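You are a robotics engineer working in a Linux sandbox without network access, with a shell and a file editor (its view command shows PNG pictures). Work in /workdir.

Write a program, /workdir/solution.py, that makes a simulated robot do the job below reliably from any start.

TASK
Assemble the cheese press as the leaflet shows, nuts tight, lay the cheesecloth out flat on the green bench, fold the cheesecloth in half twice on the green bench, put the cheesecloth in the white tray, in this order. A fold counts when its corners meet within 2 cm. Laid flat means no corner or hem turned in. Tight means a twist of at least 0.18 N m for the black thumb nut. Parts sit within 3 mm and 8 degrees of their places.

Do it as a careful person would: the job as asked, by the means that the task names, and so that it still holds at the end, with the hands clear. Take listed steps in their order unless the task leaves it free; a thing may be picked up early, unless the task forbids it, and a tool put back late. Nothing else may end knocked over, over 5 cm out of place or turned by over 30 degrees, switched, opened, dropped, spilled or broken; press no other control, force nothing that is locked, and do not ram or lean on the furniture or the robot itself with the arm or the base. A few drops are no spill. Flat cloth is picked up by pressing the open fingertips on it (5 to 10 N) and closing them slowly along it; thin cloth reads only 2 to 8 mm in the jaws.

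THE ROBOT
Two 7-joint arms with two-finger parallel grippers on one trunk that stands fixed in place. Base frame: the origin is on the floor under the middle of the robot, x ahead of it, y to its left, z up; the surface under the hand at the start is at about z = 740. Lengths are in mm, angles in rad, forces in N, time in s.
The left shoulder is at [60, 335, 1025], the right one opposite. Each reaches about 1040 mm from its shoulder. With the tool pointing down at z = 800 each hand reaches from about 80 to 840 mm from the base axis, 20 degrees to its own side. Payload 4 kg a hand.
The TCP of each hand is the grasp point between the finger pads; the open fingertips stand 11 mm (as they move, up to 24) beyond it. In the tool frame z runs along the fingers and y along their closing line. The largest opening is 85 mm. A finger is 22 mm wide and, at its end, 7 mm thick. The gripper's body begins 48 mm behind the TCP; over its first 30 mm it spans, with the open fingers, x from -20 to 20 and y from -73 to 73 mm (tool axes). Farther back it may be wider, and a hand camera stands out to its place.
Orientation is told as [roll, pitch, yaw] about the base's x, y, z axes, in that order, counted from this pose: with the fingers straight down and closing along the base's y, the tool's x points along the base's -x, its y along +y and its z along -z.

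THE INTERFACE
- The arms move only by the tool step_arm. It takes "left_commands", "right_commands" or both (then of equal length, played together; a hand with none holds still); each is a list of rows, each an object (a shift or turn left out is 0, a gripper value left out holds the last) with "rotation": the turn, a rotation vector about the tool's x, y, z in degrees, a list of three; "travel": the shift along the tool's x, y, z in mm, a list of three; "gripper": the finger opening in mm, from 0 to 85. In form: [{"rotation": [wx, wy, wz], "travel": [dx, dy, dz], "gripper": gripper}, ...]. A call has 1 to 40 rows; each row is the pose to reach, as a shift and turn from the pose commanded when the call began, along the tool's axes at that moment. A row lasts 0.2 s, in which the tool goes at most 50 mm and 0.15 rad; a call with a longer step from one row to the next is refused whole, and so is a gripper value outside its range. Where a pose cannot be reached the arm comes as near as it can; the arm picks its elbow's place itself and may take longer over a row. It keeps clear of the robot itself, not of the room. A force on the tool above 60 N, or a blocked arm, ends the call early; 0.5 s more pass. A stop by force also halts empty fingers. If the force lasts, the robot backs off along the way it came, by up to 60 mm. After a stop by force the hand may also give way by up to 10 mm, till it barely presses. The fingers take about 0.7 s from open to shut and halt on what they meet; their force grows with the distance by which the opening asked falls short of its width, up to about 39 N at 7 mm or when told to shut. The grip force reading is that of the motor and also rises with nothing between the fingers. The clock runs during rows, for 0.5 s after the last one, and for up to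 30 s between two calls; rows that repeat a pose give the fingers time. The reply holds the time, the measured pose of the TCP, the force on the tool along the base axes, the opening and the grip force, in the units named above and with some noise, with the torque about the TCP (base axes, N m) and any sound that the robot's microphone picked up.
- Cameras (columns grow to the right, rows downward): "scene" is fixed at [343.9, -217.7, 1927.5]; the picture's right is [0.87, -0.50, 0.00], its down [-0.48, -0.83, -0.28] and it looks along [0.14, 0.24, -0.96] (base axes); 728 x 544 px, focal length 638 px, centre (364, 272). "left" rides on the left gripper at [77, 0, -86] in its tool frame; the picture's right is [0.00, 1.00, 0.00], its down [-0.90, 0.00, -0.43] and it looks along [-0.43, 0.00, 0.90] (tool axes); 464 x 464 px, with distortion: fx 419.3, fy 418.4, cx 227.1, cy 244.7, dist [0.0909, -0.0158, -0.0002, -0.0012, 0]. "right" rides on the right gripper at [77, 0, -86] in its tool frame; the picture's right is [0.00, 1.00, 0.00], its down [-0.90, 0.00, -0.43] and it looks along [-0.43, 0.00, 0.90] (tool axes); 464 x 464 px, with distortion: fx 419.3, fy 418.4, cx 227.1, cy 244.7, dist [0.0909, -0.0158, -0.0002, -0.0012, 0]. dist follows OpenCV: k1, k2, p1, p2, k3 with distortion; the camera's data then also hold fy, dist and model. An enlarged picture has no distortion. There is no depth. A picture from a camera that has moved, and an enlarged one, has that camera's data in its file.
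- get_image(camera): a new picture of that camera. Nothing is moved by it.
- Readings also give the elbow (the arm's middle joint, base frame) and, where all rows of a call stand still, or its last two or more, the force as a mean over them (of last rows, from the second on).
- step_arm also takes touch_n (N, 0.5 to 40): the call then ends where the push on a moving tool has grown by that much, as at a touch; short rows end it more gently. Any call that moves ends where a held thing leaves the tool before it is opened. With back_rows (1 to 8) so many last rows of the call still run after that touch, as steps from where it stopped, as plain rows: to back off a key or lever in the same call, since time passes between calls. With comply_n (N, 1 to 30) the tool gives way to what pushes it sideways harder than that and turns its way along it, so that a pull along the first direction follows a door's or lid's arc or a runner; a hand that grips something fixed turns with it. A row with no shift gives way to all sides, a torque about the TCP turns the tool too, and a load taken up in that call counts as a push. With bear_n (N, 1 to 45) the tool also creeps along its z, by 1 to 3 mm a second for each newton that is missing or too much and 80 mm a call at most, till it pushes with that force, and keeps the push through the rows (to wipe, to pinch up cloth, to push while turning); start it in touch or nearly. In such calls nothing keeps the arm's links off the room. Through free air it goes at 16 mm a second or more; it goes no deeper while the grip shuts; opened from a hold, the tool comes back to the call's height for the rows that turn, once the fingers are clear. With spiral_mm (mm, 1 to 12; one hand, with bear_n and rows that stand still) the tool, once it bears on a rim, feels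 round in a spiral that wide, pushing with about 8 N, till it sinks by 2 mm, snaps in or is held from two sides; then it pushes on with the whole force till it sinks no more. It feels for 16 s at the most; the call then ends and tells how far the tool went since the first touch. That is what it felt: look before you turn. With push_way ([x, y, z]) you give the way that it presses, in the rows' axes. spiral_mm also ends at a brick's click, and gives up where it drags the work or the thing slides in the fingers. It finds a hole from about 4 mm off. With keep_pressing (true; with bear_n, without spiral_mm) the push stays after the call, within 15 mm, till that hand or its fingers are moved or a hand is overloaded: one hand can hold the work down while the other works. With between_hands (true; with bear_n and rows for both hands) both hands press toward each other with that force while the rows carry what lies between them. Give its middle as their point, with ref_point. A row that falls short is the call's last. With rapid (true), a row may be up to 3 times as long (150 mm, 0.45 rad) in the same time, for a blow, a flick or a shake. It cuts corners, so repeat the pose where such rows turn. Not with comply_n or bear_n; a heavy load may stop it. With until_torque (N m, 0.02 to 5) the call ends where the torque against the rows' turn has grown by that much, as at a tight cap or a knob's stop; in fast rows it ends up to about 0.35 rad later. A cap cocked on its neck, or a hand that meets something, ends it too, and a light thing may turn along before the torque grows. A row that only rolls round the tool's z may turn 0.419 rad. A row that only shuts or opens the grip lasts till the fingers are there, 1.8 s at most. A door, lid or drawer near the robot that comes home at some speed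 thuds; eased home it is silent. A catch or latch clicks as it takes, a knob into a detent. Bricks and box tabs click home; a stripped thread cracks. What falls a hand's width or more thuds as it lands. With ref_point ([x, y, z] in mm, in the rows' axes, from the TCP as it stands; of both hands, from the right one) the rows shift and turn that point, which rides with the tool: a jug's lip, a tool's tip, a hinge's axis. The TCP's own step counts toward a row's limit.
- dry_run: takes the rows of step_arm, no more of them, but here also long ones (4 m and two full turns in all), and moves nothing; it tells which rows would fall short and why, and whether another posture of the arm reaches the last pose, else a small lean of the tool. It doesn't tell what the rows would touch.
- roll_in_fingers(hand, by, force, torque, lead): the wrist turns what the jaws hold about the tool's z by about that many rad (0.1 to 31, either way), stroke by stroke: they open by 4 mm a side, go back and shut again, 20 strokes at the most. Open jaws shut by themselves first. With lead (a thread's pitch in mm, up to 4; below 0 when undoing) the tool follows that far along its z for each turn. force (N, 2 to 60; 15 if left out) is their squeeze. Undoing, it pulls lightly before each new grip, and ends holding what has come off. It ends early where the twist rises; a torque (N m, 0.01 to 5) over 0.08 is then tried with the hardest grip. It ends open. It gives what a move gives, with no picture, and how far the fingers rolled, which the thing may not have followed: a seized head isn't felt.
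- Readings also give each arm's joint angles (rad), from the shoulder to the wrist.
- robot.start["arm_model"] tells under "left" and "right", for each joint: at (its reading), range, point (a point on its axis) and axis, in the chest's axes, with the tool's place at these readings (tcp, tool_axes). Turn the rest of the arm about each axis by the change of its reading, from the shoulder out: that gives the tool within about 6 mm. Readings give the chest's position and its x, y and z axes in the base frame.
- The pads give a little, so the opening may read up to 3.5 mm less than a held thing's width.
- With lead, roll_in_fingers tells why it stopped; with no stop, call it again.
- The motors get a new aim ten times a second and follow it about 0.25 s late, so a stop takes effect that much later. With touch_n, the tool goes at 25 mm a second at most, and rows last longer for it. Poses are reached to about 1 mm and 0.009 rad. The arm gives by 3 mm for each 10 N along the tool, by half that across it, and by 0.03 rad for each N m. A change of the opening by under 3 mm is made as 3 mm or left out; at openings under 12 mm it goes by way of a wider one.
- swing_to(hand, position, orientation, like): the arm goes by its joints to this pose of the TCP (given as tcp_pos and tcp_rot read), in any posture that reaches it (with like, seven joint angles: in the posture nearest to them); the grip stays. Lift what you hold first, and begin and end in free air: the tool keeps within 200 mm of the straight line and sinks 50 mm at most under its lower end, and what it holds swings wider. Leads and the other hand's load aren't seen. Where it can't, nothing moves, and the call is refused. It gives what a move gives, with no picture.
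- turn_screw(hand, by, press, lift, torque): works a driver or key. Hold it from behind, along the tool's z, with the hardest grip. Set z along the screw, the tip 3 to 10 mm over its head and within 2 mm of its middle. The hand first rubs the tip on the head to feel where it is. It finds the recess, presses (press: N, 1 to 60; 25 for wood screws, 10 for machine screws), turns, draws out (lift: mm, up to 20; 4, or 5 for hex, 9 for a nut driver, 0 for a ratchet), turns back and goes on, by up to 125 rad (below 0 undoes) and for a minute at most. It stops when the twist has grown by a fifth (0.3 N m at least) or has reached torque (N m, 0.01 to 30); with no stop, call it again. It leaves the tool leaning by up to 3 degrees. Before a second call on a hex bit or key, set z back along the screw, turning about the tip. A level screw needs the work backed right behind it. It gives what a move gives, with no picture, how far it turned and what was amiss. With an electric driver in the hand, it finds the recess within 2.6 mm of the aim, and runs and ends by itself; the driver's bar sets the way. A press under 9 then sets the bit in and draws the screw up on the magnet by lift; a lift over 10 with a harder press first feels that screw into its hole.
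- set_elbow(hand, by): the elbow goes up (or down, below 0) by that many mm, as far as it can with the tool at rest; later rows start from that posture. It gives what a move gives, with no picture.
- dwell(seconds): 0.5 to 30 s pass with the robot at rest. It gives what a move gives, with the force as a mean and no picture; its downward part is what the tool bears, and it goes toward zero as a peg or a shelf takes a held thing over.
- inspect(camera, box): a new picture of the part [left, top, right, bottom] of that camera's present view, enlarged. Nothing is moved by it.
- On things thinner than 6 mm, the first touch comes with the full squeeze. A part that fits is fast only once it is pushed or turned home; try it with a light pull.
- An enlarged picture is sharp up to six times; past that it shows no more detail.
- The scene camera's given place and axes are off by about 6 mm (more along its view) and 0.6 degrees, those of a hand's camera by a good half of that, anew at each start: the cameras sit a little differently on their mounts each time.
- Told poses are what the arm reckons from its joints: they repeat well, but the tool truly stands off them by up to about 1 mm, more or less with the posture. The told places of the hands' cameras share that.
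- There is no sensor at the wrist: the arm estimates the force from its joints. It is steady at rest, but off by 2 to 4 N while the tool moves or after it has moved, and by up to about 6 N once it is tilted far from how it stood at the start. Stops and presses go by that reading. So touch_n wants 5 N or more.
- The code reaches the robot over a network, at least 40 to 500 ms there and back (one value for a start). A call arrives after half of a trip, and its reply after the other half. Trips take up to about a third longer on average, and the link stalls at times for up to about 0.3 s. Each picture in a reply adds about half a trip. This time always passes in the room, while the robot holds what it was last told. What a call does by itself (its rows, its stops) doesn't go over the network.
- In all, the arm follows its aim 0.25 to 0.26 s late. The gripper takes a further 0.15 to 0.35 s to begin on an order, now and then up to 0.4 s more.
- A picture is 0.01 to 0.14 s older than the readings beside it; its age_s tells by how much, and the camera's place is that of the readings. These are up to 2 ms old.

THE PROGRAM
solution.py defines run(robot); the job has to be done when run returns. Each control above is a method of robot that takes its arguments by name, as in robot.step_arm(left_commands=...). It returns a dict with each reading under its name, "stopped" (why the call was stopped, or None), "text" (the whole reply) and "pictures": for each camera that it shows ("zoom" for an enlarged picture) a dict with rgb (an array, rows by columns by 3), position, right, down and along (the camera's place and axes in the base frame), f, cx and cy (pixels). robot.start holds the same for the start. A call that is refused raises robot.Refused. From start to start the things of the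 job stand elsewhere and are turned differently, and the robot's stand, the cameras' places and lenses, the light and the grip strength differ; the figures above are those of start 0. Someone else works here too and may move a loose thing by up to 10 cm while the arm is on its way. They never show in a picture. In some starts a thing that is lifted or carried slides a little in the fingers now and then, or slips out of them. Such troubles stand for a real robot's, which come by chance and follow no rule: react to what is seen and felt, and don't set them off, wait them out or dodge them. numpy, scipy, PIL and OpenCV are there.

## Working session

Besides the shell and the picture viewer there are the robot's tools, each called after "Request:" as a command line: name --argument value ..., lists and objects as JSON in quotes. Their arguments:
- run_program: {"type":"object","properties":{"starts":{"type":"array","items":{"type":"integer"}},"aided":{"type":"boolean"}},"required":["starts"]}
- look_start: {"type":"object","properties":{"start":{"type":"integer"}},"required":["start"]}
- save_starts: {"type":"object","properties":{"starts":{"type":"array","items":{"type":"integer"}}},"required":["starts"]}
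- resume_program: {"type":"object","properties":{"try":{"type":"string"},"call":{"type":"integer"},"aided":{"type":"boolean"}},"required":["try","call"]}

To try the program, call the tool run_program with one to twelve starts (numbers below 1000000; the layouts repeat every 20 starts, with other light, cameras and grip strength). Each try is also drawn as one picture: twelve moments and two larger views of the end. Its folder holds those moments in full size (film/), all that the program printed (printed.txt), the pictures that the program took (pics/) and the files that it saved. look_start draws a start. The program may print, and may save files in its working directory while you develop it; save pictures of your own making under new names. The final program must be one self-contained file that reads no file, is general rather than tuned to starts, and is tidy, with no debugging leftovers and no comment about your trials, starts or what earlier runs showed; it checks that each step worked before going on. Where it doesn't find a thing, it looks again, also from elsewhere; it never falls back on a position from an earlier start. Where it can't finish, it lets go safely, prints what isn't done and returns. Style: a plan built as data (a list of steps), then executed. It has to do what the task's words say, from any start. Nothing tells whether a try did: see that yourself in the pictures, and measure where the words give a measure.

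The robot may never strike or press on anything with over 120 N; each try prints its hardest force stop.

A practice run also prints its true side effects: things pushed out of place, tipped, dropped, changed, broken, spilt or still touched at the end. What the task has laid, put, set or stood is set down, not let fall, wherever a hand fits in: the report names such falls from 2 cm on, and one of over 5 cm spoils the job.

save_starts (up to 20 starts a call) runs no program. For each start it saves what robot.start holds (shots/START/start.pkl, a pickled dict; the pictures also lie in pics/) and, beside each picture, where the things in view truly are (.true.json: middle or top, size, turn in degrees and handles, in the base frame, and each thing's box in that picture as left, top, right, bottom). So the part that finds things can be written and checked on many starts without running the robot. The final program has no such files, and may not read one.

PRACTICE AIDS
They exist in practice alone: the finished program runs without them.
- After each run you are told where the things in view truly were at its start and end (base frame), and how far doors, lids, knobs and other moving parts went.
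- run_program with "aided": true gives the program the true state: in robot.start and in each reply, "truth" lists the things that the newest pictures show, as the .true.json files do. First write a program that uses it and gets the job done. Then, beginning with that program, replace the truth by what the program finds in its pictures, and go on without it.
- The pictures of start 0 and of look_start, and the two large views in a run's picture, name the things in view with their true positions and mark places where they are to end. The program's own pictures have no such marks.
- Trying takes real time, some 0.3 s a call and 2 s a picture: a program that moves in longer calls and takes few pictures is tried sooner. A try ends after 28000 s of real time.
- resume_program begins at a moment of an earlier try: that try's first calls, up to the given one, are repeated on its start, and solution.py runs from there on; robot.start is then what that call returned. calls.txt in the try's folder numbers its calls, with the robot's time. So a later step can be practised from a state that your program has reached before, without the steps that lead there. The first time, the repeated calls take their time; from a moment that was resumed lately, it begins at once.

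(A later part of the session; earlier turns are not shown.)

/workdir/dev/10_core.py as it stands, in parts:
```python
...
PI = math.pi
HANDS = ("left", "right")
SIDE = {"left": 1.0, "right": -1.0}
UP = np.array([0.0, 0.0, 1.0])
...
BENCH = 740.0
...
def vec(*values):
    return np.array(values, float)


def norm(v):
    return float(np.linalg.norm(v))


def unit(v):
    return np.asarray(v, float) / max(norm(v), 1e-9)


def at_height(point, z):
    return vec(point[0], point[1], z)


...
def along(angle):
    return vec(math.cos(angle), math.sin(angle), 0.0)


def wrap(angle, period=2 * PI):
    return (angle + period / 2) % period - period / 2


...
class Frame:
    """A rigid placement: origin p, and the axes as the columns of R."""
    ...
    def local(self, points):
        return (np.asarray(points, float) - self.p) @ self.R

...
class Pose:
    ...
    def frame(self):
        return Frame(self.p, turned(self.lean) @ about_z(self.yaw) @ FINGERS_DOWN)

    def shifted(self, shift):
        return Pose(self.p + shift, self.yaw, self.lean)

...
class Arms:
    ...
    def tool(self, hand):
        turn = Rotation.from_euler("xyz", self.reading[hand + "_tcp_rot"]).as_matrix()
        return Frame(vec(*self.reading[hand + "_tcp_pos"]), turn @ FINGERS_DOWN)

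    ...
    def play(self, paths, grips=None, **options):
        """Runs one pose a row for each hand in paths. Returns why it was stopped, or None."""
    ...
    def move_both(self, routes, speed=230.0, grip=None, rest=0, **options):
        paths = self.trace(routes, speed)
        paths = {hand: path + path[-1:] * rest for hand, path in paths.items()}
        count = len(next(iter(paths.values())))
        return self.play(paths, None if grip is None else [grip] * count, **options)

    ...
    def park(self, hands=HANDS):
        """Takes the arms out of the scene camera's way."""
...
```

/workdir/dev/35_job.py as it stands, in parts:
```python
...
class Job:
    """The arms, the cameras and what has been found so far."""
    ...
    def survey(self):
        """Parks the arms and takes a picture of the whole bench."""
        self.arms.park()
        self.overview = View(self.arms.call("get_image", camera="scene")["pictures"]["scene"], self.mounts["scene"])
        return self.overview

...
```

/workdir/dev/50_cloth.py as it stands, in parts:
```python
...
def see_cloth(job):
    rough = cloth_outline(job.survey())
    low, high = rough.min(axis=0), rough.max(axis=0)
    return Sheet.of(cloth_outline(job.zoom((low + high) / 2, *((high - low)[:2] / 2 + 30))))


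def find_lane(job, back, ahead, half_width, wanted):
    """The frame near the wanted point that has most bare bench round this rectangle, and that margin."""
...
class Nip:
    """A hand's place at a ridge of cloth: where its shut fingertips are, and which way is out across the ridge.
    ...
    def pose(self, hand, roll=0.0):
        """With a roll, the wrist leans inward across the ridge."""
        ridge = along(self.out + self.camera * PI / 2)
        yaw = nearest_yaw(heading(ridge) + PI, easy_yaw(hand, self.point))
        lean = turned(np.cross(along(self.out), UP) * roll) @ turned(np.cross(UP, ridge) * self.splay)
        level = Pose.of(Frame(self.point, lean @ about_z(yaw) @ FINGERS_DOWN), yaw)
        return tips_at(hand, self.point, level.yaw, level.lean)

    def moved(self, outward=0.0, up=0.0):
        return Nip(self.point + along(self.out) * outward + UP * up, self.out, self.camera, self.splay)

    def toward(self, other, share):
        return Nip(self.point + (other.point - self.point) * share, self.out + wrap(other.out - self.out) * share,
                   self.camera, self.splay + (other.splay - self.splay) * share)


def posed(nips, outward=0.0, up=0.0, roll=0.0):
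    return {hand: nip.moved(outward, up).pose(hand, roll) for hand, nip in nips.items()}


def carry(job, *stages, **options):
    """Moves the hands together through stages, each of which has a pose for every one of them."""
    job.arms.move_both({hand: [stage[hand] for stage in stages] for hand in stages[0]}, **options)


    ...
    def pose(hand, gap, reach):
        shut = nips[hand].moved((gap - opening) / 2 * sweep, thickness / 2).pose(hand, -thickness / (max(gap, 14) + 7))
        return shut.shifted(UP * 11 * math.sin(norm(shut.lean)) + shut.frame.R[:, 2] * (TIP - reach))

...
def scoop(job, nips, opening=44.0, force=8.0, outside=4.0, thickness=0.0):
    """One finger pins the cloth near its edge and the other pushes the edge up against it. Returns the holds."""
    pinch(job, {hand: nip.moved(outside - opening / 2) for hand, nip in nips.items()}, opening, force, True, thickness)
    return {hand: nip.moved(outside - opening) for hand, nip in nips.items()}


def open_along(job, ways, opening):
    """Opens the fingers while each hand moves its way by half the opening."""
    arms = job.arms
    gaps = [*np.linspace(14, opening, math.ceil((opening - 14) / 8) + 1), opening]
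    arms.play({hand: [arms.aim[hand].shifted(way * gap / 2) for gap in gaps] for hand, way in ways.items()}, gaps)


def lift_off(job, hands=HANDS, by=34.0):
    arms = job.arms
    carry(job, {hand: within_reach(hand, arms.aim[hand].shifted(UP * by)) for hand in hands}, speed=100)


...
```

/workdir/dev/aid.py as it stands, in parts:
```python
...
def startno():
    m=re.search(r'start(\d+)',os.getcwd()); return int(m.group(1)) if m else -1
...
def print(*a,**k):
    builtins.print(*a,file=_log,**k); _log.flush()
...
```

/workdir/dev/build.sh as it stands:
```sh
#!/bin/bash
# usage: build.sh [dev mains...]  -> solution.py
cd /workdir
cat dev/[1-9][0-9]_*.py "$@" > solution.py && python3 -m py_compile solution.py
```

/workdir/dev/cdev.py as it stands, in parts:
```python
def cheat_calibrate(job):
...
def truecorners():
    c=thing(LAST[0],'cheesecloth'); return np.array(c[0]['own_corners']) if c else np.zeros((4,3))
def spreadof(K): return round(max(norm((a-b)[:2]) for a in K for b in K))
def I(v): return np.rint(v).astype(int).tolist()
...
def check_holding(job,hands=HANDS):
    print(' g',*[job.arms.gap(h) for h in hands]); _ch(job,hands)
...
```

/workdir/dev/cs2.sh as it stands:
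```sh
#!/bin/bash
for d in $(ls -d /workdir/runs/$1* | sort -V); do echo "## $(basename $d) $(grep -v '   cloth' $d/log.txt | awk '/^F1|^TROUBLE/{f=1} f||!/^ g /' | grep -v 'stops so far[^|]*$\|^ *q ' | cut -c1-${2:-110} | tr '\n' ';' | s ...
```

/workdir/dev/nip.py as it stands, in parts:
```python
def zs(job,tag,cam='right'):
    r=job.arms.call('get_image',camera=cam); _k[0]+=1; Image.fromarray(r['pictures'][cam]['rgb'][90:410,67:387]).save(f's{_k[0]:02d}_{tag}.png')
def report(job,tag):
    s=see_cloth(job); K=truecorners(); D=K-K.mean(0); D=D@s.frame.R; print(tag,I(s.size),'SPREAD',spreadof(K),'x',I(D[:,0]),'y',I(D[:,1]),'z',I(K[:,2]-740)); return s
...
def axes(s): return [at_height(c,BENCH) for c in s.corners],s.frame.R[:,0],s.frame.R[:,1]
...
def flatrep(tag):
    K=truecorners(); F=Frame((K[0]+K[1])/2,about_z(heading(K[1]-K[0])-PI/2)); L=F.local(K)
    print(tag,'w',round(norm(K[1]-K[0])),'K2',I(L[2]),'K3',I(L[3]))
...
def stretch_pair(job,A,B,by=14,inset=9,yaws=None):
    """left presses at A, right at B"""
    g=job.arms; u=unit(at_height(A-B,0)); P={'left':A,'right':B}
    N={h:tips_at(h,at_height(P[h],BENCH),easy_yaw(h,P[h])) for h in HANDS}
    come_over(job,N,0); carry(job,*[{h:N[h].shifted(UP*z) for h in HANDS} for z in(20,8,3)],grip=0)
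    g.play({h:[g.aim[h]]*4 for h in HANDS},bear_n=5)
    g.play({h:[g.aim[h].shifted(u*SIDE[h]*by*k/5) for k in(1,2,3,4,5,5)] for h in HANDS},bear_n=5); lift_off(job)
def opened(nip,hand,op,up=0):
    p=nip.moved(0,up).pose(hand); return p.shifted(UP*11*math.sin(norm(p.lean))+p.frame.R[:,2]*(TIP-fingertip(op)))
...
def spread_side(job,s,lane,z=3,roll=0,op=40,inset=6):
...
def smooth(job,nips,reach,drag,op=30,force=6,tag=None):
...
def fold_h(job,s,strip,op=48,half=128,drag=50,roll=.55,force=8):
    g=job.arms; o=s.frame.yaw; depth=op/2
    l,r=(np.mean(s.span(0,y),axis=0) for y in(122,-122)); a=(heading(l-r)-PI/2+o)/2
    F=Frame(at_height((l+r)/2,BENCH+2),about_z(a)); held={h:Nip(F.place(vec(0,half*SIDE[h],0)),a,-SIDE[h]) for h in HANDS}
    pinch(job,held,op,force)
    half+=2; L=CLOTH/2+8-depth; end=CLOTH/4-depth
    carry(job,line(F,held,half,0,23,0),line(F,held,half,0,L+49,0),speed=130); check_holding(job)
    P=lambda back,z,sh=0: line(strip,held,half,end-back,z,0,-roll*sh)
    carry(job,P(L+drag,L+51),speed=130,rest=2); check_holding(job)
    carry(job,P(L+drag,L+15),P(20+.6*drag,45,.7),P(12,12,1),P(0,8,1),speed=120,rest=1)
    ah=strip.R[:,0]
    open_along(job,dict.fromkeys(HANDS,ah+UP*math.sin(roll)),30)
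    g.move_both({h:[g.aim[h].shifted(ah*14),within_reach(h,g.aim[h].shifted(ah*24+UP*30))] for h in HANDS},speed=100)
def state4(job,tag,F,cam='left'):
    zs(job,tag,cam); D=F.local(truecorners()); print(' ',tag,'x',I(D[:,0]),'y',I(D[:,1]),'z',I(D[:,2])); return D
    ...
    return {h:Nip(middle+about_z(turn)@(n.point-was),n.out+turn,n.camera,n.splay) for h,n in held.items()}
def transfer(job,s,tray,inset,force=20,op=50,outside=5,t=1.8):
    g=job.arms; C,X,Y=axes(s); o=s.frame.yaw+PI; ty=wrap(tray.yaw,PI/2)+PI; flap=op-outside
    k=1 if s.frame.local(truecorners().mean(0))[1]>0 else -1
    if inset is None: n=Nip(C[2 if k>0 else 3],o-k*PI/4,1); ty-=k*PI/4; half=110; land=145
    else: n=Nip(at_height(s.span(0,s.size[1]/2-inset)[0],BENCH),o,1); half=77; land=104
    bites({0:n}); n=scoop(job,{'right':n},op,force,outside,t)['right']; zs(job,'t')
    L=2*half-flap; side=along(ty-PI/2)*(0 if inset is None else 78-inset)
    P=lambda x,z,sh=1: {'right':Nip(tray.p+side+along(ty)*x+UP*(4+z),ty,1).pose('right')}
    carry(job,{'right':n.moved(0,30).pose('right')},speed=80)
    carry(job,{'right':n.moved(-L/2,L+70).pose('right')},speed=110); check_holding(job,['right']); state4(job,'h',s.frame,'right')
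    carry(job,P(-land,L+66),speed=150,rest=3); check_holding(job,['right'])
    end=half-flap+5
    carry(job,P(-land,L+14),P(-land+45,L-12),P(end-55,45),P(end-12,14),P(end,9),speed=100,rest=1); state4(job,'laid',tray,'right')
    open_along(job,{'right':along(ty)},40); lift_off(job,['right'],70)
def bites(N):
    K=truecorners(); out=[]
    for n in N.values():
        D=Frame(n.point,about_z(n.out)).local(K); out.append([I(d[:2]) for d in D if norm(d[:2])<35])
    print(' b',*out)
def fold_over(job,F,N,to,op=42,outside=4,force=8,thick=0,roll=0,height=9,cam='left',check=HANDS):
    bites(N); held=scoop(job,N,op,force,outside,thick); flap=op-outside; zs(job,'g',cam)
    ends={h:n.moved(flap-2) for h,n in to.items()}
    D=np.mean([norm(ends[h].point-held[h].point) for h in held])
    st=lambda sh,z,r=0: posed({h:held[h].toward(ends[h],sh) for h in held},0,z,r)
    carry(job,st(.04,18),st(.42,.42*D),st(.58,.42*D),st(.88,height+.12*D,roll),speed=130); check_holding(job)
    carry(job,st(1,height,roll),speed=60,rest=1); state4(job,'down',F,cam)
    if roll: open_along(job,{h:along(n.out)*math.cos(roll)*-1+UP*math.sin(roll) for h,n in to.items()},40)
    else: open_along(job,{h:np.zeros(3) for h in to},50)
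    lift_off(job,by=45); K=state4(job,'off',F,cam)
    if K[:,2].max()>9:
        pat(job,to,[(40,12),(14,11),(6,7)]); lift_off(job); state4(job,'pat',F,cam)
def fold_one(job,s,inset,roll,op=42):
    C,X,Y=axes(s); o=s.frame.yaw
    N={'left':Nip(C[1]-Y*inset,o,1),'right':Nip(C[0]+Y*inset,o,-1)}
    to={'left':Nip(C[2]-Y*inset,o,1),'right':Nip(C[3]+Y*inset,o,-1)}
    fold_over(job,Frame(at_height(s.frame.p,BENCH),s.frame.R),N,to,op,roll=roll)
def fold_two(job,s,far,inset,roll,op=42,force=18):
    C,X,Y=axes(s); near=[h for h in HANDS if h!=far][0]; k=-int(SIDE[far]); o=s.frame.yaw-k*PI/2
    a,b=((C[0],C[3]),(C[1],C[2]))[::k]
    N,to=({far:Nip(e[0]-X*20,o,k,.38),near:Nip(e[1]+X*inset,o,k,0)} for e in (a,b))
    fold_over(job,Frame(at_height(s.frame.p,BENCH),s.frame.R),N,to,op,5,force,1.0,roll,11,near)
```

```bash
cd /workdir; python3 - <<'E'
import re
s=open('dev/nip.py').read()
for name in ('fold_over','fold_one','fold_two','transfer'):
    s=re.sub(r'^def '+name+r'\(.*?(?=^def |\Z)','',s,flags=re.S|re.M)
s=s.replace("carry(job,P(L+drag,L+51),speed=130,rest=2); check_holding(job)\n    carry(job,P(L+drag,L+15),P(20+.6*drag,45,.7)",
 "carry(job,P(L+drag+35,L+51),speed=130,rest=2); check_holding(job); zs(job,'hg','left'); state4(job,'hang',F@Frame(F.local(np.mean([g.tool(h).p for h in HANDS],0))),'right')\n    carry(job,P(L+drag+35,L-2),P(L+drag-35,L-27),P(20+.6*drag,45,.7)")
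s+='''def iron(job,nips,start=52,to=44,force=6,level=3):
    g=job.arms; P=lambda h,gap,z: opened(nips[h].moved(gap/2-start),h,gap,z+level)
    carry(job,{h:P(h,0,34) for h in nips},grip=0,rest=3)
    carry(job,*[{h:P(h,0,z) for h in nips} for z in(10,4,1)],speed=100)
    g.play({h:[g.aim[h]]*4 for h in nips},bear_n=force)
    G=[*np.linspace(13,to,math.ceil((to-13)/6)+1),to,to]
    g.play({h:[P(h,x,1).shifted(g.aim[h].p-P(h,0,1).p) for x in G] for h in nips},G,bear_n=force)
    lift_off(job,nips)
def fold_two(job,s,far,inset,force=18,op=44,outside=5,short=38,height=12,single=False):
    C,X,Y=axes(s); near=[h for h in HANDS if h!=far][0]; k=int(SIDE[far]); o=s.frame.yaw-k*PI/2; F=Frame(at_height(s.frame.p,BENCH),s.frame.R)
    a,b=((C[0],C[3]),(C[1],C[2]))[::k]
    def nips(e):
        u=unit(e[0]-e[1])
        if single: return {near:Nip(e[1]+u*inset,o,k,0)}
        return {far:Nip(e[0]-u*18,o,k,.2+.003*(inset-16)),near:Nip(e[1]+u*inset,o,k,-.28-.002*(inset-16))}
    N,to=nips(a),nips(b)
    held=scoop(job,N,op,force,outside,1.0); zs(job,'g',near)
    ends={h:n.moved(short) for h,n in to.items()}
    D=np.mean([norm(ends[h].point-held[h].point) for h in held])
    st=lambda sh,z: posed({h:held[h].toward(ends[h],sh) for h in held},0,z)
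    carry(job,st(.04,18),st(.42,.42*D),st(.58,.42*D),st(.88,height+.12*D),speed=110); check_holding(job,held)
    carry(job,st(1,height),speed=60,rest=1); state4(job,'down',F,near)
    open_along(job,{h:-along(n.out) for h,n in to.items()},40); lift_off(job,held); state4(job,'off',F,near)
    back={h:Nip(n.point,n.out+PI,-n.camera,n.splay) for h,n in to.items()}
    iron(job,back); state4(job,'iron',F,near)
    if inset>25:
        n=back[near]
        if not single: job.arms.park([far])
        iron(job,{near:Nip(b[1]+X*10,n.out,n.camera,0)}); state4(job,'iron2',F,near)
def transfer(job,s,tray,how,force=20,op=50,outside=5,t=1.8):
    g=job.arms; C,X,Y=axes(s); o=s.frame.yaw+PI; ty=wrap(tray.yaw,PI/2)+PI; flap=op-outside
    k=1 if s.frame.local(truecorners().mean(0))[1]>0 else -1; half=110; land=145; way=1
    if how=='own': n=Nip(C[2 if k>0 else 3],o-k*PI/4,1); ty-=k*PI/4
    else: n=Nip(C[0 if k>0 else 1],o-k*PI/4+PI,-1); ty+=PI-k*PI/4; way=-1 if how=='flip' else 1
    bites({0:n}); n=scoop(job,{'right':n},op,force,outside,t)['right']; zs(job,'t')
    L=2*half-flap
    P=lambda x,z: {'right':Nip(tray.p+along(ty)*x*way+UP*(4+z),ty,n.camera).pose('right')}
    carry(job,{'right':n.moved(0,30).pose('right')},speed=80)
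    carry(job,{'right':n.moved(-L/2,L+70).pose('right')},speed=110); check_holding(job,['right']); state4(job,'h',s.frame,'right')
    carry(job,P(-land,L+66),speed=150,rest=3); check_holding(job,['right'])
    end=half-flap+5
    carry(job,P(-land,L+14),P(-land+45,L-12),P(end-55,45),P(end-12,14),P(end,9),speed=100,rest=1); state4(job,'laid',tray,'right')
    open_along(job,{'right':along(ty)},40); lift_off(job,['right'],70)
'''
open('dev/nip.py','w').write(s)
s=open('dev/cdev.py').read()
s=s.replace("def spreadof(K): return round(max(norm((a-b)[:2]) for a in K for b in K))","def spreadof(K): return '%d/%d'%tuple(round(max(norm((a-b)[:n]) for a in K for b in K)) for n in(2,3))")
open('dev/cdev.py','w').write(s)
E
cat > dev/main_c24.py <<'E'
def run(robot):
    job=Job(robot); g=job.arms; n=startno(); v=VAR[n]
    print('V',v)
    tray=cheat_calibrate(job)
    try:
        s=see_cloth(job); lane,sp=find_lane(job,160,175,157,vec(480,0,0))
        end=spread_side(job,s,lane,8,0,40,6)['right']
        e=float((truecorners()[3]-end.point)@along(end.out)); print(' e',round(e))
        if e<30: smooth(job,{'right':end},{'right':e},min(46-e,42))
        s=see_cloth(job); C,X,Y=axes(s)
        stretch_pair(job,C[1]+(-X-Y)*14,C[3]+(X+Y)*8,14)
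        s=see_cloth(job); flatrep('s1')
        strip,sp=find_lane(job,105,100,172,vec(420,0,0))
        fold_h(job,s,strip)
        s=see_cloth(job); K=truecorners(); print('F1',I(s.size),'miss',I((K[0]-K[3])@s.frame.R),I((K[1]-K[2])@s.frame.R))
        fold_two(job,s,*v[0],**v[1])
        s=report(job,'F2')
        transfer(job,s,tray,v[2]); report(job,'TRAY')
    except Trouble as t:
        print('TROUBLE',t); g.move_both({h:[g.aim[h]]*3 for h in HANDS},grip=40); job.survey()
VAR=dict(zip((213,233,253,74,94,193,76),[(('right',16),{},'own'),(('right',42),{},'own'),(('right',60),{'single':True},'own'),(('left',16),{},'flip'),(('left',42),{},'centre'),(('right',16),{},'centre'),(('left',72),{'single':True},'flip')]))
E
dev/build.sh dev/aid.py dev/cdev.py dev/nip.py dev/main_c24.py && python3 dev/mock.py 213 233 253 74 94
```

```text
213 calls 101 TRAY [246, 208] SPREAD 342/342 x [128, 141, -151, -118] y [-91, 94, 107, -111] z [1, 1, 1, 1]
233 calls 108 TRAY [246, 208] SPREAD 342/342 x [128, 141, -151, -118] y [-91, 94, 107, -111] z [1, 1, 1, 1]
253 calls 105 TRAY [246, 208] SPREAD 342/342 x [128, 141, -151, -118] y [-91, 94, 107, -111] z [1, 1, 1, 1]
74 calls 101 TRAY [246, 208] SPREAD 342/342 x [128, 141, -151, -118] y [-91, 94, 107, -111] z [1, 1, 1, 1]
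94 calls 108 TRAY [246, 208] SPREAD 342/342 x [128, 141, -151, -118] y [-91, 94, 107, -111] z [1, 1, 1, 1]
```

Request:
run_program --starts '[213,233,253,74,94,193,76]' --aided true

```text
start 213: the program ran to its end; ended at 248 s after 101 calls; force stops 0; side effects: none; picture: runs/055_start213/film.png
truly, at the start (base frame, mm): cheese press base middle [640.0, 304.0, 810.0], turned -148.0 degrees; cheese hoop middle [421.0, 391.0, 775.0], turned 24.0 degrees; wooden follower middle [395.0, 248.0, 784.0], turned 89.0 degrees; press bar middle [312.0, 312.0, 766.0], turned -88.0 degrees; black thumb nut middle [290.0, 170.0, 757.0], turned 18.0 degrees; black thumb nut middle [415.0, 147.0, 757.0], turned 173.0 degrees; cheesecloth middle [509.0, -70.0, 751.0], its own corners [[639.0, -145.0, 741.0], [651.0, 20.0, 741.0], [358.0, 10.0, 741.0], [401.0, -207.0, 741.0]], 59% lying open; green bench top [663.0, -170.0, 740.0], turned -90.0 degrees; cloth tray top [595.0, -349.0, 744.0], turned -102.0 degrees; white tray middle [595.0, -349.0, 755.0], turned -102.0 degrees; press parts board middle [383.0, 280.0, 748.0], turned -88.0 degrees
truly, at the end (base frame, mm): cheese press base middle [640.0, 304.0, 810.0], turned -148.0 degrees; cheese hoop middle [421.0, 391.0, 775.0], turned 24.0 degrees; wooden follower middle [395.0, 248.0, 784.0], turned 89.0 degrees; press bar middle [312.0, 312.0, 766.0], turned -88.0 degrees; black thumb nut middle [290.0, 170.0, 757.0], turned 18.0 degrees; black thumb nut middle [415.0, 147.0, 757.0], turned 173.0 degrees; cheesecloth middle [588.0, -342.0, 750.0], its own corners [[508.0, -393.0, 746.0], [511.0, -396.0, 769.0], [514.0, -404.0, 763.0], [527.0, -395.0, 745.0]], 26% lying open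; green bench top [663.0, -170.0, 740.0], turned -90.0 degrees; cloth tray top [595.0, -349.0, 744.0], turned -102.0 degrees; brown shorts middle [661.0, -632.0, 772.0], its own corners (two of the hem, then the upper outer ends) [[618.0, -593.0, 741.0], [638.0, -699.0, 741.0], [666.0, -710.0, 763.0], [575.0, -600.0, 741.0]], the middle of its top edge [675.0, -712.0, 791.0], 21% lying open; white tray middle [595.0, -349.0, 755.0], turned -102.0 degrees; press parts board middle [383.0, 280.0, 748.0], turned -88.0 degrees

start 233: the program ran to its end; ended at 228 s after 108 calls; force stops 0; side effects: none; picture: runs/055_start233/film.png
truly, at the start (base frame, mm): cheese press base middle [640.0, 304.0, 810.0], turned -148.0 degrees; cheese hoop middle [421.0, 391.0, 775.0], turned 24.0 degrees; wooden follower middle [395.0, 248.0, 784.0], turned 89.0 degrees; press bar middle [312.0, 312.0, 766.0], turned -88.0 degrees; black thumb nut middle [290.0, 170.0, 757.0], turned 18.0 degrees; black thumb nut middle [415.0, 147.0, 757.0], turned 173.0 degrees; cheesecloth middle [509.0, -70.0, 751.0], its own corners [[639.0, -145.0, 741.0], [651.0, 20.0, 741.0], [358.0, 10.0, 741.0], [401.0, -207.0, 741.0]], 59% lying open; green bench top [663.0, -170.0, 740.0], turned -90.0 degrees; cloth tray top [595.0, -349.0, 744.0], turned -102.0 degrees; press parts board middle [383.0, 280.0, 748.0], turned -88.0 degrees; white tray middle [595.0, -349.0, 755.0], turned -102.0 degrees; cheese press leaflet middle [915.0, -67.0, 873.0], turned -91.0 degrees
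truly, at the end (base frame, mm): cheese press base middle [640.0, 304.0, 810.0], turned -148.0 degrees; cheese hoop middle [421.0, 391.0, 775.0], turned 24.0 degrees; wooden follower middle [395.0, 248.0, 784.0], turned 89.0 degrees; press bar middle [312.0, 312.0, 766.0], turned -88.0 degrees; black thumb nut middle [290.0, 170.0, 757.0], turned 18.0 degrees; black thumb nut middle [415.0, 147.0, 757.0], turned 173.0 degrees; cheesecloth middle [589.0, -350.0, 749.0], its own corners [[491.0, -352.0, 745.0], [496.0, -386.0, 771.0], [496.0, -390.0, 759.0], [522.0, -393.0, 744.0]], 27% lying open; green bench top [663.0, -170.0, 740.0], turned -90.0 degrees; cloth tray top [595.0, -349.0, 744.0], turned -102.0 degrees; brown shorts middle [661.0, -632.0, 772.0], its own corners (two of the hem, then the upper outer ends) [[618.0, -593.0, 741.0], [638.0, -699.0, 741.0], [666.0, -710.0, 763.0], [575.0, -600.0, 741.0]], the middle of its top edge [675.0, -712.0, 791.0], 21% lying open; white tray middle [595.0, -349.0, 755.0], turned -102.0 degrees; press parts board middle [383.0, 280.0, 748.0], turned -88.0 degrees

start 253: the program ran to its end; ended at 256 s after 105 calls; force stops 0; side effects: none; picture: runs/055_start253/film.png
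truly, at the start (base frame, mm): cheese press base middle [640.0, 304.0, 810.0], turned -149.0 degrees; cheese hoop middle [421.0, 391.0, 775.0], turned 24.0 degrees; wooden follower middle [395.0, 248.0, 784.0], turned 89.0 degrees; press bar middle [312.0, 312.0, 766.0], turned -88.0 degrees; black thumb nut middle [290.0, 170.0, 757.0], turned 18.0 degrees; black thumb nut middle [415.0, 147.0, 757.0], turned 173.0 degrees; cheesecloth middle [509.0, -70.0, 751.0], its own corners [[639.0, -145.0, 741.0], [651.0, 20.0, 741.0], [358.0, 10.0, 741.0], [401.0, -207.0, 741.0]], 59% lying open; green bench top [663.0, -170.0, 740.0], turned -90.0 degrees; cloth tray top [595.0, -350.0, 744.0], turned -102.0 degrees; press parts board middle [383.0, 280.0, 748.0], turned -88.0 degrees; white tray middle [595.0, -350.0, 755.0], turned -102.0 degrees
truly, at the end (base frame, mm): cheese press base middle [640.0, 304.0, 810.0], turned -149.0 degrees; cheese hoop middle [421.0, 391.0, 775.0], turned 24.0 degrees; wooden follower middle [395.0, 248.0, 784.0], turned 89.0 degrees; press bar middle [312.0, 312.0, 766.0], turned -88.0 degrees; black thumb nut middle [290.0, 170.0, 757.0], turned 18.0 degrees; black thumb nut middle [415.0, 147.0, 757.0], turned 173.0 degrees; cheesecloth middle [590.0, -349.0, 751.0], its own corners [[488.0, -364.0, 747.0], [523.0, -399.0, 759.0], [520.0, -428.0, 758.0], [507.0, -402.0, 745.0]], 27% lying open; green bench top [663.0, -170.0, 740.0], turned -90.0 degrees; cloth tray top [595.0, -350.0, 744.0], turned -102.0 degrees; brown shorts middle [661.0, -632.0, 772.0], its own corners (two of the hem, then the upper outer ends) [[618.0, -593.0, 741.0], [638.0, -700.0, 741.0], [666.0, -711.0, 763.0], [575.0, -600.0, 741.0]], the middle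 of its top edge [674.0, -712.0, 791.0], 21% lying open; white tray middle [595.0, -350.0, 755.0], turned -102.0 degrees; press parts board middle [383.0, 280.0, 748.0], turned -88.0 degrees

start 74: the program ran to its end; ended at 257 s after 103 calls; force stops 0; side effects: none; picture: runs/055_start74/film.png
truly, at the start (base frame, mm): cheese press base middle [592.0, 342.0, 810.0], turned -40.0 degrees; cheese hoop middle [401.0, 391.0, 775.0], turned 178.0 degrees; wooden follower middle [389.0, 296.0, 784.0], turned -90.0 degrees; press bar middle [279.0, 356.0, 766.0], turned -90.0 degrees; black thumb nut middle [256.0, 187.0, 757.0], turned -122.0 degrees; black thumb nut middle [349.0, 216.0, 757.0], turned -90.0 degrees; cheesecloth middle [412.0, 29.0, 749.0], its own corners [[541.0, -58.0, 741.0], [555.0, 101.0, 741.0], [262.0, 113.0, 741.0], [296.0, -108.0, 741.0]], 57% lying open; green bench top [613.0, -120.0, 740.0], turned -90.0 degrees; cloth tray top [527.0, -323.0, 744.0], turned -87.0 degrees; press parts board middle [349.0, 321.0, 748.0], turned -90.0 degrees; white tray middle [527.0, -323.0, 755.0], turned -87.0 degrees
truly, at the end (base frame, mm): cheese press base middle [592.0, 342.0, 810.0], turned -40.0 degrees; cheese hoop middle [401.0, 391.0, 775.0], turned 178.0 degrees; wooden follower middle [389.0, 296.0, 784.0], turned -90.0 degrees; press bar middle [279.0, 356.0, 766.0], turned -90.0 degrees; black thumb nut middle [256.0, 187.0, 757.0], turned -122.0 degrees; black thumb nut middle [349.0, 216.0, 757.0], turned -90.0 degrees; cheesecloth middle [535.0, -341.0, 750.0], its own corners [[552.0, -404.0, 745.0], [603.0, -435.0, 745.0], [620.0, -396.0, 752.0], [571.0, -374.0, 745.0]], 27% lying open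; green bench top [613.0, -120.0, 740.0], turned -90.0 degrees; cloth tray top [527.0, -323.0, 744.0], turned -87.0 degrees; brown shorts middle [611.0, -582.0, 772.0], its own corners (two of the hem, then the upper outer ends) [[568.0, -543.0, 741.0], [588.0, -649.0, 741.0], [616.0, -661.0, 763.0], [525.0, -550.0, 741.0]], the middle of its top edge [625.0, -662.0, 791.0], 21% lying open; press parts board middle [349.0, 321.0, 748.0], turned -90.0 degrees; white tray middle [527.0, -323.0, 755.0], turned -87.0 degrees

start 94: the program ran to its end; ended at 261 s after 110 calls; force stops 0; side effects: none; picture: runs/055_start94/film.png
truly, at the start (base frame, mm): cheese press base middle [592.0, 342.0, 810.0], turned -40.0 degrees; cheese hoop middle [401.0, 391.0, 775.0], turned 178.0 degrees; wooden follower middle [389.0, 296.0, 784.0], turned -90.0 degrees; press bar middle [279.0, 356.0, 766.0], turned -90.0 degrees; black thumb nut middle [256.0, 187.0, 757.0], turned -123.0 degrees; black thumb nut middle [349.0, 216.0, 757.0], turned -90.0 degrees; cheesecloth middle [412.0, 28.0, 749.0], its own corners [[541.0, -58.0, 741.0], [555.0, 101.0, 741.0], [262.0, 113.0, 741.0], [296.0, -108.0, 741.0]], 57% lying open; green bench top [613.0, -120.0, 740.0], turned -90.0 degrees; cloth tray top [527.0, -323.0, 744.0], turned -87.0 degrees; press parts board middle [349.0, 321.0, 748.0], turned -90.0 degrees; white tray middle [527.0, -323.0, 755.0], turned -87.0 degrees
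truly, at the end (base frame, mm): cheese press base middle [592.0, 342.0, 810.0], turned -40.0 degrees; cheese hoop middle [401.0, 391.0, 775.0], turned 178.0 degrees; wooden follower middle [389.0, 296.0, 784.0], turned -90.0 degrees; press bar middle [279.0, 356.0, 766.0], turned -90.0 degrees; black thumb nut middle [256.0, 187.0, 757.0], turned -123.0 degrees; black thumb nut middle [349.0, 216.0, 757.0], turned -90.0 degrees; cheesecloth middle [514.0, -339.0, 752.0], its own corners [[461.0, -251.0, 745.0], [412.0, -348.0, 768.0], [416.0, -303.0, 745.0], [419.0, -332.0, 762.0]], 24% lying open; green bench top [613.0, -120.0, 740.0], turned -90.0 degrees; cloth tray top [527.0, -323.0, 744.0], turned -87.0 degrees; brown shorts middle [611.0, -582.0, 772.0], its own corners (two of the hem, then the upper outer ends) [[568.0, -543.0, 741.0], [588.0, -650.0, 741.0], [616.0, -661.0, 763.0], [525.0, -550.0, 741.0]], the middle of its top edge [624.0, -662.0, 791.0], 21% lying open; press parts board middle [349.0, 321.0, 748.0], turned -90.0 degrees; white tray middle [527.0, -323.0, 755.0], turned -87.0 degrees

start 193: the program ran to its end; ended at 226 s after 101 calls; force stops 0; side effects: none; picture: runs/055_start193/film.png
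truly, at the start (base frame, mm): cheese press base middle [640.0, 304.0, 810.0], turned -148.0 degrees; cheese hoop middle [421.0, 391.0, 775.0], turned 24.0 degrees; wooden follower middle [395.0, 248.0, 784.0], turned 89.0 degrees; press bar middle [312.0, 312.0, 766.0], turned -88.0 degrees; black thumb nut middle [290.0, 170.0, 757.0], turned 18.0 degrees; black thumb nut middle [415.0, 147.0, 757.0], turned 173.0 degrees; cheesecloth middle [509.0, -70.0, 751.0], its own corners [[639.0, -145.0, 741.0], [651.0, 20.0, 741.0], [358.0, 10.0, 741.0], [401.0, -207.0, 741.0]], 59% lying open; green bench top [663.0, -170.0, 740.0], turned -90.0 degrees; cloth tray top [595.0, -349.0, 744.0], turned -102.0 degrees; press parts board middle [383.0, 280.0, 748.0], turned -88.0 degrees; white tray middle [595.0, -349.0, 755.0], turned -102.0 degrees; cheese press leaflet middle [915.0, -67.0, 873.0], turned -91.0 degrees
truly, at the end (base frame, mm): cheese press base middle [640.0, 304.0, 810.0], turned -148.0 degrees; cheese hoop middle [421.0, 391.0, 775.0], turned 24.0 degrees; wooden follower middle [395.0, 248.0, 784.0], turned 89.0 degrees; press bar middle [312.0, 312.0, 766.0], turned -88.0 degrees; black thumb nut middle [290.0, 170.0, 757.0], turned 18.0 degrees; black thumb nut middle [415.0, 147.0, 757.0], turned 173.0 degrees; cheesecloth middle [580.0, -326.0, 749.0], its own corners [[476.0, -349.0, 762.0], [505.0, -376.0, 749.0], [501.0, -397.0, 751.0], [476.0, -347.0, 764.0]], 28% lying open; green bench top [663.0, -170.0, 740.0], turned -90.0 degrees; cloth tray top [595.0, -349.0, 744.0], turned -102.0 degrees; brown shorts middle [661.0, -632.0, 772.0], its own corners (two of the hem, then the upper outer ends) [[618.0, -593.0, 741.0], [638.0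, -699.0, 741.0], [666.0, -710.0, 763.0], [575.0, -600.0, 741.0]], the middle of its top edge [675.0, -712.0, 791.0], 21% lying open; white tray middle [595.0, -349.0, 755.0], turned -102.0 degrees; press parts board middle [383.0, 280.0, 748.0], turned -88.0 degrees

start 76: the program ran to its end; ended at 257 s after 107 calls; force stops 0; side effects: none; picture: runs/055_start76/film.png
truly, at the start (base frame, mm): cheese press base middle [620.0, 285.0, 810.0], turned -95.0 degrees; cheese hoop middle [362.0, 386.0, 775.0], turned -10.0 degrees; wooden follower middle [378.0, 273.0, 784.0], turned -89.0 degrees; press bar middle [267.0, 331.0, 766.0], turned -89.0 degrees; black thumb nut middle [274.0, 191.0, 757.0], turned -89.0 degrees; black thumb nut middle [386.0, 178.0, 757.0], turned 67.0 degrees; cheesecloth middle [482.0, 20.0, 748.0], its own corners [[615.0, -100.0, 741.0], [625.0, 99.0, 741.0], [332.0, 100.0, 741.0], [369.0, -115.0, 741.0]], 59% lying open; green bench top [613.0, -120.0, 740.0], turned -90.0 degrees; cloth tray top [455.0, -320.0, 744.0], turned -83.0 degrees; press parts board middle [338.0, 298.0, 748.0], turned -89.0 degrees; white tray middle [455.0, -320.0, 755.0], turned -83.0 degrees
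truly, at the end (base frame, mm): cheese press base middle [620.0, 285.0, 810.0], turned -95.0 degrees; cheese hoop middle [362.0, 386.0, 775.0], turned -10.0 degrees; wooden follower middle [378.0, 273.0, 784.0], turned -89.0 degrees; press bar middle [267.0, 331.0, 766.0], turned -89.0 degrees; black thumb nut middle [274.0, 191.0, 757.0], turned -89.0 degrees; black thumb nut middle [386.0, 178.0, 757.0], turned 67.0 degrees; cheesecloth middle [443.0, -342.0, 754.0], its own corners [[412.0, -394.0, 746.0], [487.0, -433.0, 745.0], [521.0, -418.0, 753.0], [446.0, -363.0, 747.0]], 25% lying open; green bench top [613.0, -120.0, 740.0], turned -90.0 degrees; cloth tray top [455.0, -320.0, 744.0], turned -83.0 degrees; brown shorts middle [611.0, -582.0, 772.0], its own corners (two of the hem, then the upper outer ends) [[568.0, -543.0, 741.0], [588.0, -650.0, 741.0], [616.0, -661.0, 763.0], [525.0, -550.0, 741.0]], the middle of its top edge [624.0, -662.0, 791.0], 21% lying open; white tray middle [455.0, -320.0, 755.0], turned -83.0 degrees; press parts board middle [338.0, 298.0, 748.0], turned -89.0 degrees
```

```bash
cd /workdir; dev/cs2.sh 055 120
```

```text
## 055_start74 V (('left',16),{},'flip'); b [[1,9]] [[2,-8]];s0 w 310 K2 [-314,148,0] K3 [-310,-133,0]; e 19;s1 w 316 K2 [-319,142,0] K3 [-311,-170,0]; hang x [4,13,-7,2] y [-155,154,150,-153] z [-159,-165,-163,-166];F1 [156,316] miss [1,1,0] [3,5,0]; g 6.8 3.6; g 3.2 2.3; down x [-81,-68,-70,-73] y [102,162,158,117] z [4,1,1,13]; off x [-82,-67,-68,-76] y [130,163,161,143] z [26,1,1,20]; iron x [-75,-64,-65,-73] y [177,173,172,176] z [7,1,1,7];F2 [165,152] SPREAD 12/13 x [-6,5,4,-4] y [2,-1,-2,1] z [7,1,1,7]; b []; g 4.3; g 2.3; h x [-23,-11,-5,-23] y [14,3,29,24] z [48,47,58,52]; g 2.3; laid x [9,54,72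,29] y [-62,-93,-56,-43] z [5,5,20,5];TRAY [158,165] SPREAD 69/69 x [-34,18,33,-17] y [-3,-32,7,28] z [5,5,12,5]; 
## 055_start76 V (('left',72),{'single': True},'flip'); b [[1,4]] [[2,-5]];s0 w 309 K2 [-313,149,1] K3 [-309,-135,1]; e 20;s1 w 314 K2 [-320,146,0] K3 [-313,-166,0]; hang x [10,4,-6,1] y [-156,151,152,-153] z [-160,-168,-167,-164];F1 [158,318] miss [3,-1,-1] [4,2,0]; g 3.6; g 3.1; down x [-59,-70,-76,-54] y [87,163,162,150] z [22,1,1,17]; off x [-76,-70,-75,-59] y [139,166,165,157] z [38,1,1,14]; iron x [-79,-70,-74,-58] y [167,178,177,169] z [11,1,1,14]; iron2 x [-80,-67,-71,-55] y [175,184,184,176] z [8,1,1,14];F2 [164,158] SPREAD 25/26 x [-12,1,-3,13] y [-6,5,4,-3] z [8,1,1,14]; b []; g 3.1; g 2.9; h x [-38,-20,-17,-27] y [31,14,15,37] z [70,54,55,74]; g 2.9; laid x [-59,17,44,-20] y [-58,-112,-83,-33] z [5,5,11,5];TRAY [150,150] SPREAD 112/112 x [-55,26,56,-27] y [-1,-27,-6,35] z [6,5,13,7]; 
## 055_start94 V (('left',42),{},'centre'); b [[2,9]] [[1,-7]];s0 w 309 K2 [-313,154,0] K3 [-310,-129,0]; e 17;s1 w 315 K2 [-320,143,0] K3 [-313,-167,0]; hang x [7,16,3,0] y [-169,137,153,-152] z [-158,-179,-162,-165];F1 [156,327] miss [7,-20,1] [-19,-14,1]; g 11.2 4.8; g 10.9 2.6; down x [-75,-77,-59,-73] y [107,162,175,122] z [16,2,1,40]; off x [-82,-78,-62,-81] y [144,165,179,155] z [19,3,1,9]; iron x [-82,-74,-56,-80] y [174,179,194,169] z [18,3,1,6]; iron2 x [-79,-71,-54,-78] y [179,184,197,174] z [19,3,1,6];F2 [161,160] SPREAD 33/36 x [-8,-1,17,-8] y [-4,0,13,-9] z [19,3,1,6]; b []; g 2.9; g 2.9; h x [-50,-49,-30,-54] y [39,-32,-31,-2] z [56,42,47,59]; g 2.6; laid x [-64,-116,-110,-108] y [75,-16,26,-2] z [5,29,5,22];TRAY [157,130] SPREAD 109/111 x [31,-13,-11,-7] y [59,-40,5,-24] z [5,28,5,22]; 
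## 055_start193 V (('right',16),{},'centre'); b [[5,7]] [[-5,-10]];s0 w 310 K2 [-300,133,0] K3 [-309,-134,0]; e 25;s1 w 315 K2 [-313,140,1] K3 [-314,-164,0]; hang x [5,-7,0,-6] y [-154,113,151,-148] z [-159,-162,-158,-167];F1 [153,311] miss [4,1,0] [19,-51,0]; g 2.2 5.9; g 2.2 1.9; down x [-76,-32,-71,-79] y [-165,-56,-117,-164] z [1,14,2,1]; off x [-75,-34,-66,-77] y [-169,-60,-103,-170] z [1,19,3,1]; iron x [-64,-34,-59,-66] y [-193,-83,-127,-194] z [1,20,9,2];F2 [158,149] SPREAD 116/117 x [-10,25,-2,-12] y [-43,65,22,-44] z [1,20,8,2]; b []; g 4.4; g 3.3; h x [-43,-42,-35,-47] y [21,-13,-20,21] z [52,85,67,60]; g 3.3; laid x [-116,-82,-80,-117] y [-30,-49,-70,-27] z [21,9,11,24];TRAY [161,160] SPREAD 56/57 x [-18,17,20,-19] y [13,-4,-25,15] z [22,9,11,24]; 
## 055_start213 V (('right',16),{},'own'); b [[2,6]] [[0,-5]];s0 w 307 K2 [-310,154,0] K3 [-308,-129,1]; e 18;s1 w 314 K2 [-318,146,0] K3 [-292,-155,0]; hang x [0,2,-9,-5] y [-157,154,150,-150] z [-163,-169,-167,-153];F1 [157,315] miss [-11,-8,-12] [-1,5,-1]; g 8.4 3.7; g 8.1 3.7; down x [-73,-66,-67,-62] y [-154,-120,-119,-147] z [1,5,5,10]; off x [-73,-61,-63,-55] y [-155,-121,-121,-146] z [1,23,24,2]; iron x [-75,-69,-69,-57] y [-166,-154,-158,-155] z [1,18,17,2];F2 [158,154] SPREAD 21/22 x [-7,-2,-2,10] y [-8,4,0,4] z [1,18,17,2]; b [[-1,1],[-13,-4],[-10,-1],[-21,4]]; g 7.1; g 3.1; h x [-89,17,20,22] y [-57,17,12,11] z [12,263,256,235]; g 3.1; laid x [-70,-49,-44,-53] y [-59,-47,-52,-54] z [5,37,31,5];TRAY [152,157] SPREAD 19/29 x [-7,-4,0,12] y [3,1,-7,3] z [6,29,23,5]; 
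## 055_start233 V (('right',42),{},'own'); b [[3,5]] [[-1,-6]];s0 w 309 K2 [-311,154,0] K3 [-309,-129,0]; e 16;s1 w 315 K2 [-319,148,0] K3 [-313,-165,0]; hang x [10,5,-4,-11] y [-156,154,150,-152] z [-161,-168,-166,-163];F1 [157,317] miss [1,0,-1] [-1,5,-1]; g 6.5 3.6; g 3.2 3.2; down x [-64,-70,-71,-64] y [-159,-113,-114,-159] z [1,8,9,2]; off x [-61,-70,-71,-62] y [-170,-141,-142,-170] z [1,22,21,1]; iron x [-63,-73,-73,-64] y [-178,-161,-161,-178] z [1,23,18,2]; iron2 x [-60,-71,-71,-61] y [-184,-171,-172,-185] z [1,21,15,2];F2 [161,153] SPREAD 17/26 x [5,-5,-5,4] y [-6,7,6,-7] z [1,21,15,2]; b [[-2,0],[-4,-17],[-3,-16],[0,0]]; g 2.9; g 2.9; h x [-89,11,9,22] y [-33,26,26,14] z [4,274,261,235]; g 2.9; laid x [-99,-59,-62,-48] y [-22,-37,-36,-50] z [5,46,32,7];TRAY [156,158] SPREAD 51/51 x [-24,-1,1,24] y [19,-8,-11,0] z [5,31,19,4]; 
## 055_start253 V (('right',60),{'single': True},'own'); b [[2,6]] [[-1,-6]];s0 w 309 K2 [-313,149,0] K3 [-307,-136,0]; e 23;s1 w 315 K2 [-319,147,0] K3 [-313,-164,0]; hang x [2,5,1,1] y [-156,154,158,-152] z [-163,-167,-165,-168];F1 [156,318] miss [3,-3,-1] [0,-2,0]; g 4.8; g 1.9; down x [-75,-60,-69,-78] y [-165,-114,-112,-164] z [2,15,13,2]; off x [-76,-48,-72,-79] y [-182,-135,-150,-180] z [1,31,24,2]; iron x [-73,-52,-47,-77] y [-187,-154,-195,-184] z [1,28,12,3]; iron2 x [-71,-54,-46,-75] y [-191,-173,-200,-189] z [1,10,12,2];F2 [156,162] SPREAD 31/33 x [-10,9,14,-14] y [-2,14,-13,1] z [1,10,12,2]; b [[-1,3],[-26,5],[-10,28],[0,-2]]; g 3.1; g 3.1; h x [-91,18,33,14] y [-56,17,10,20] z [3,250,265,235]; g 3.1; laid x [-100,-46,-34,-52] y [-34,-53,-65,-49] z [8,22,38,7];TRAY [148,161] SPREAD 72/72 x [-37,12,25,0] y [17,7,-19,-5] z [7,19,18,5]; 
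```

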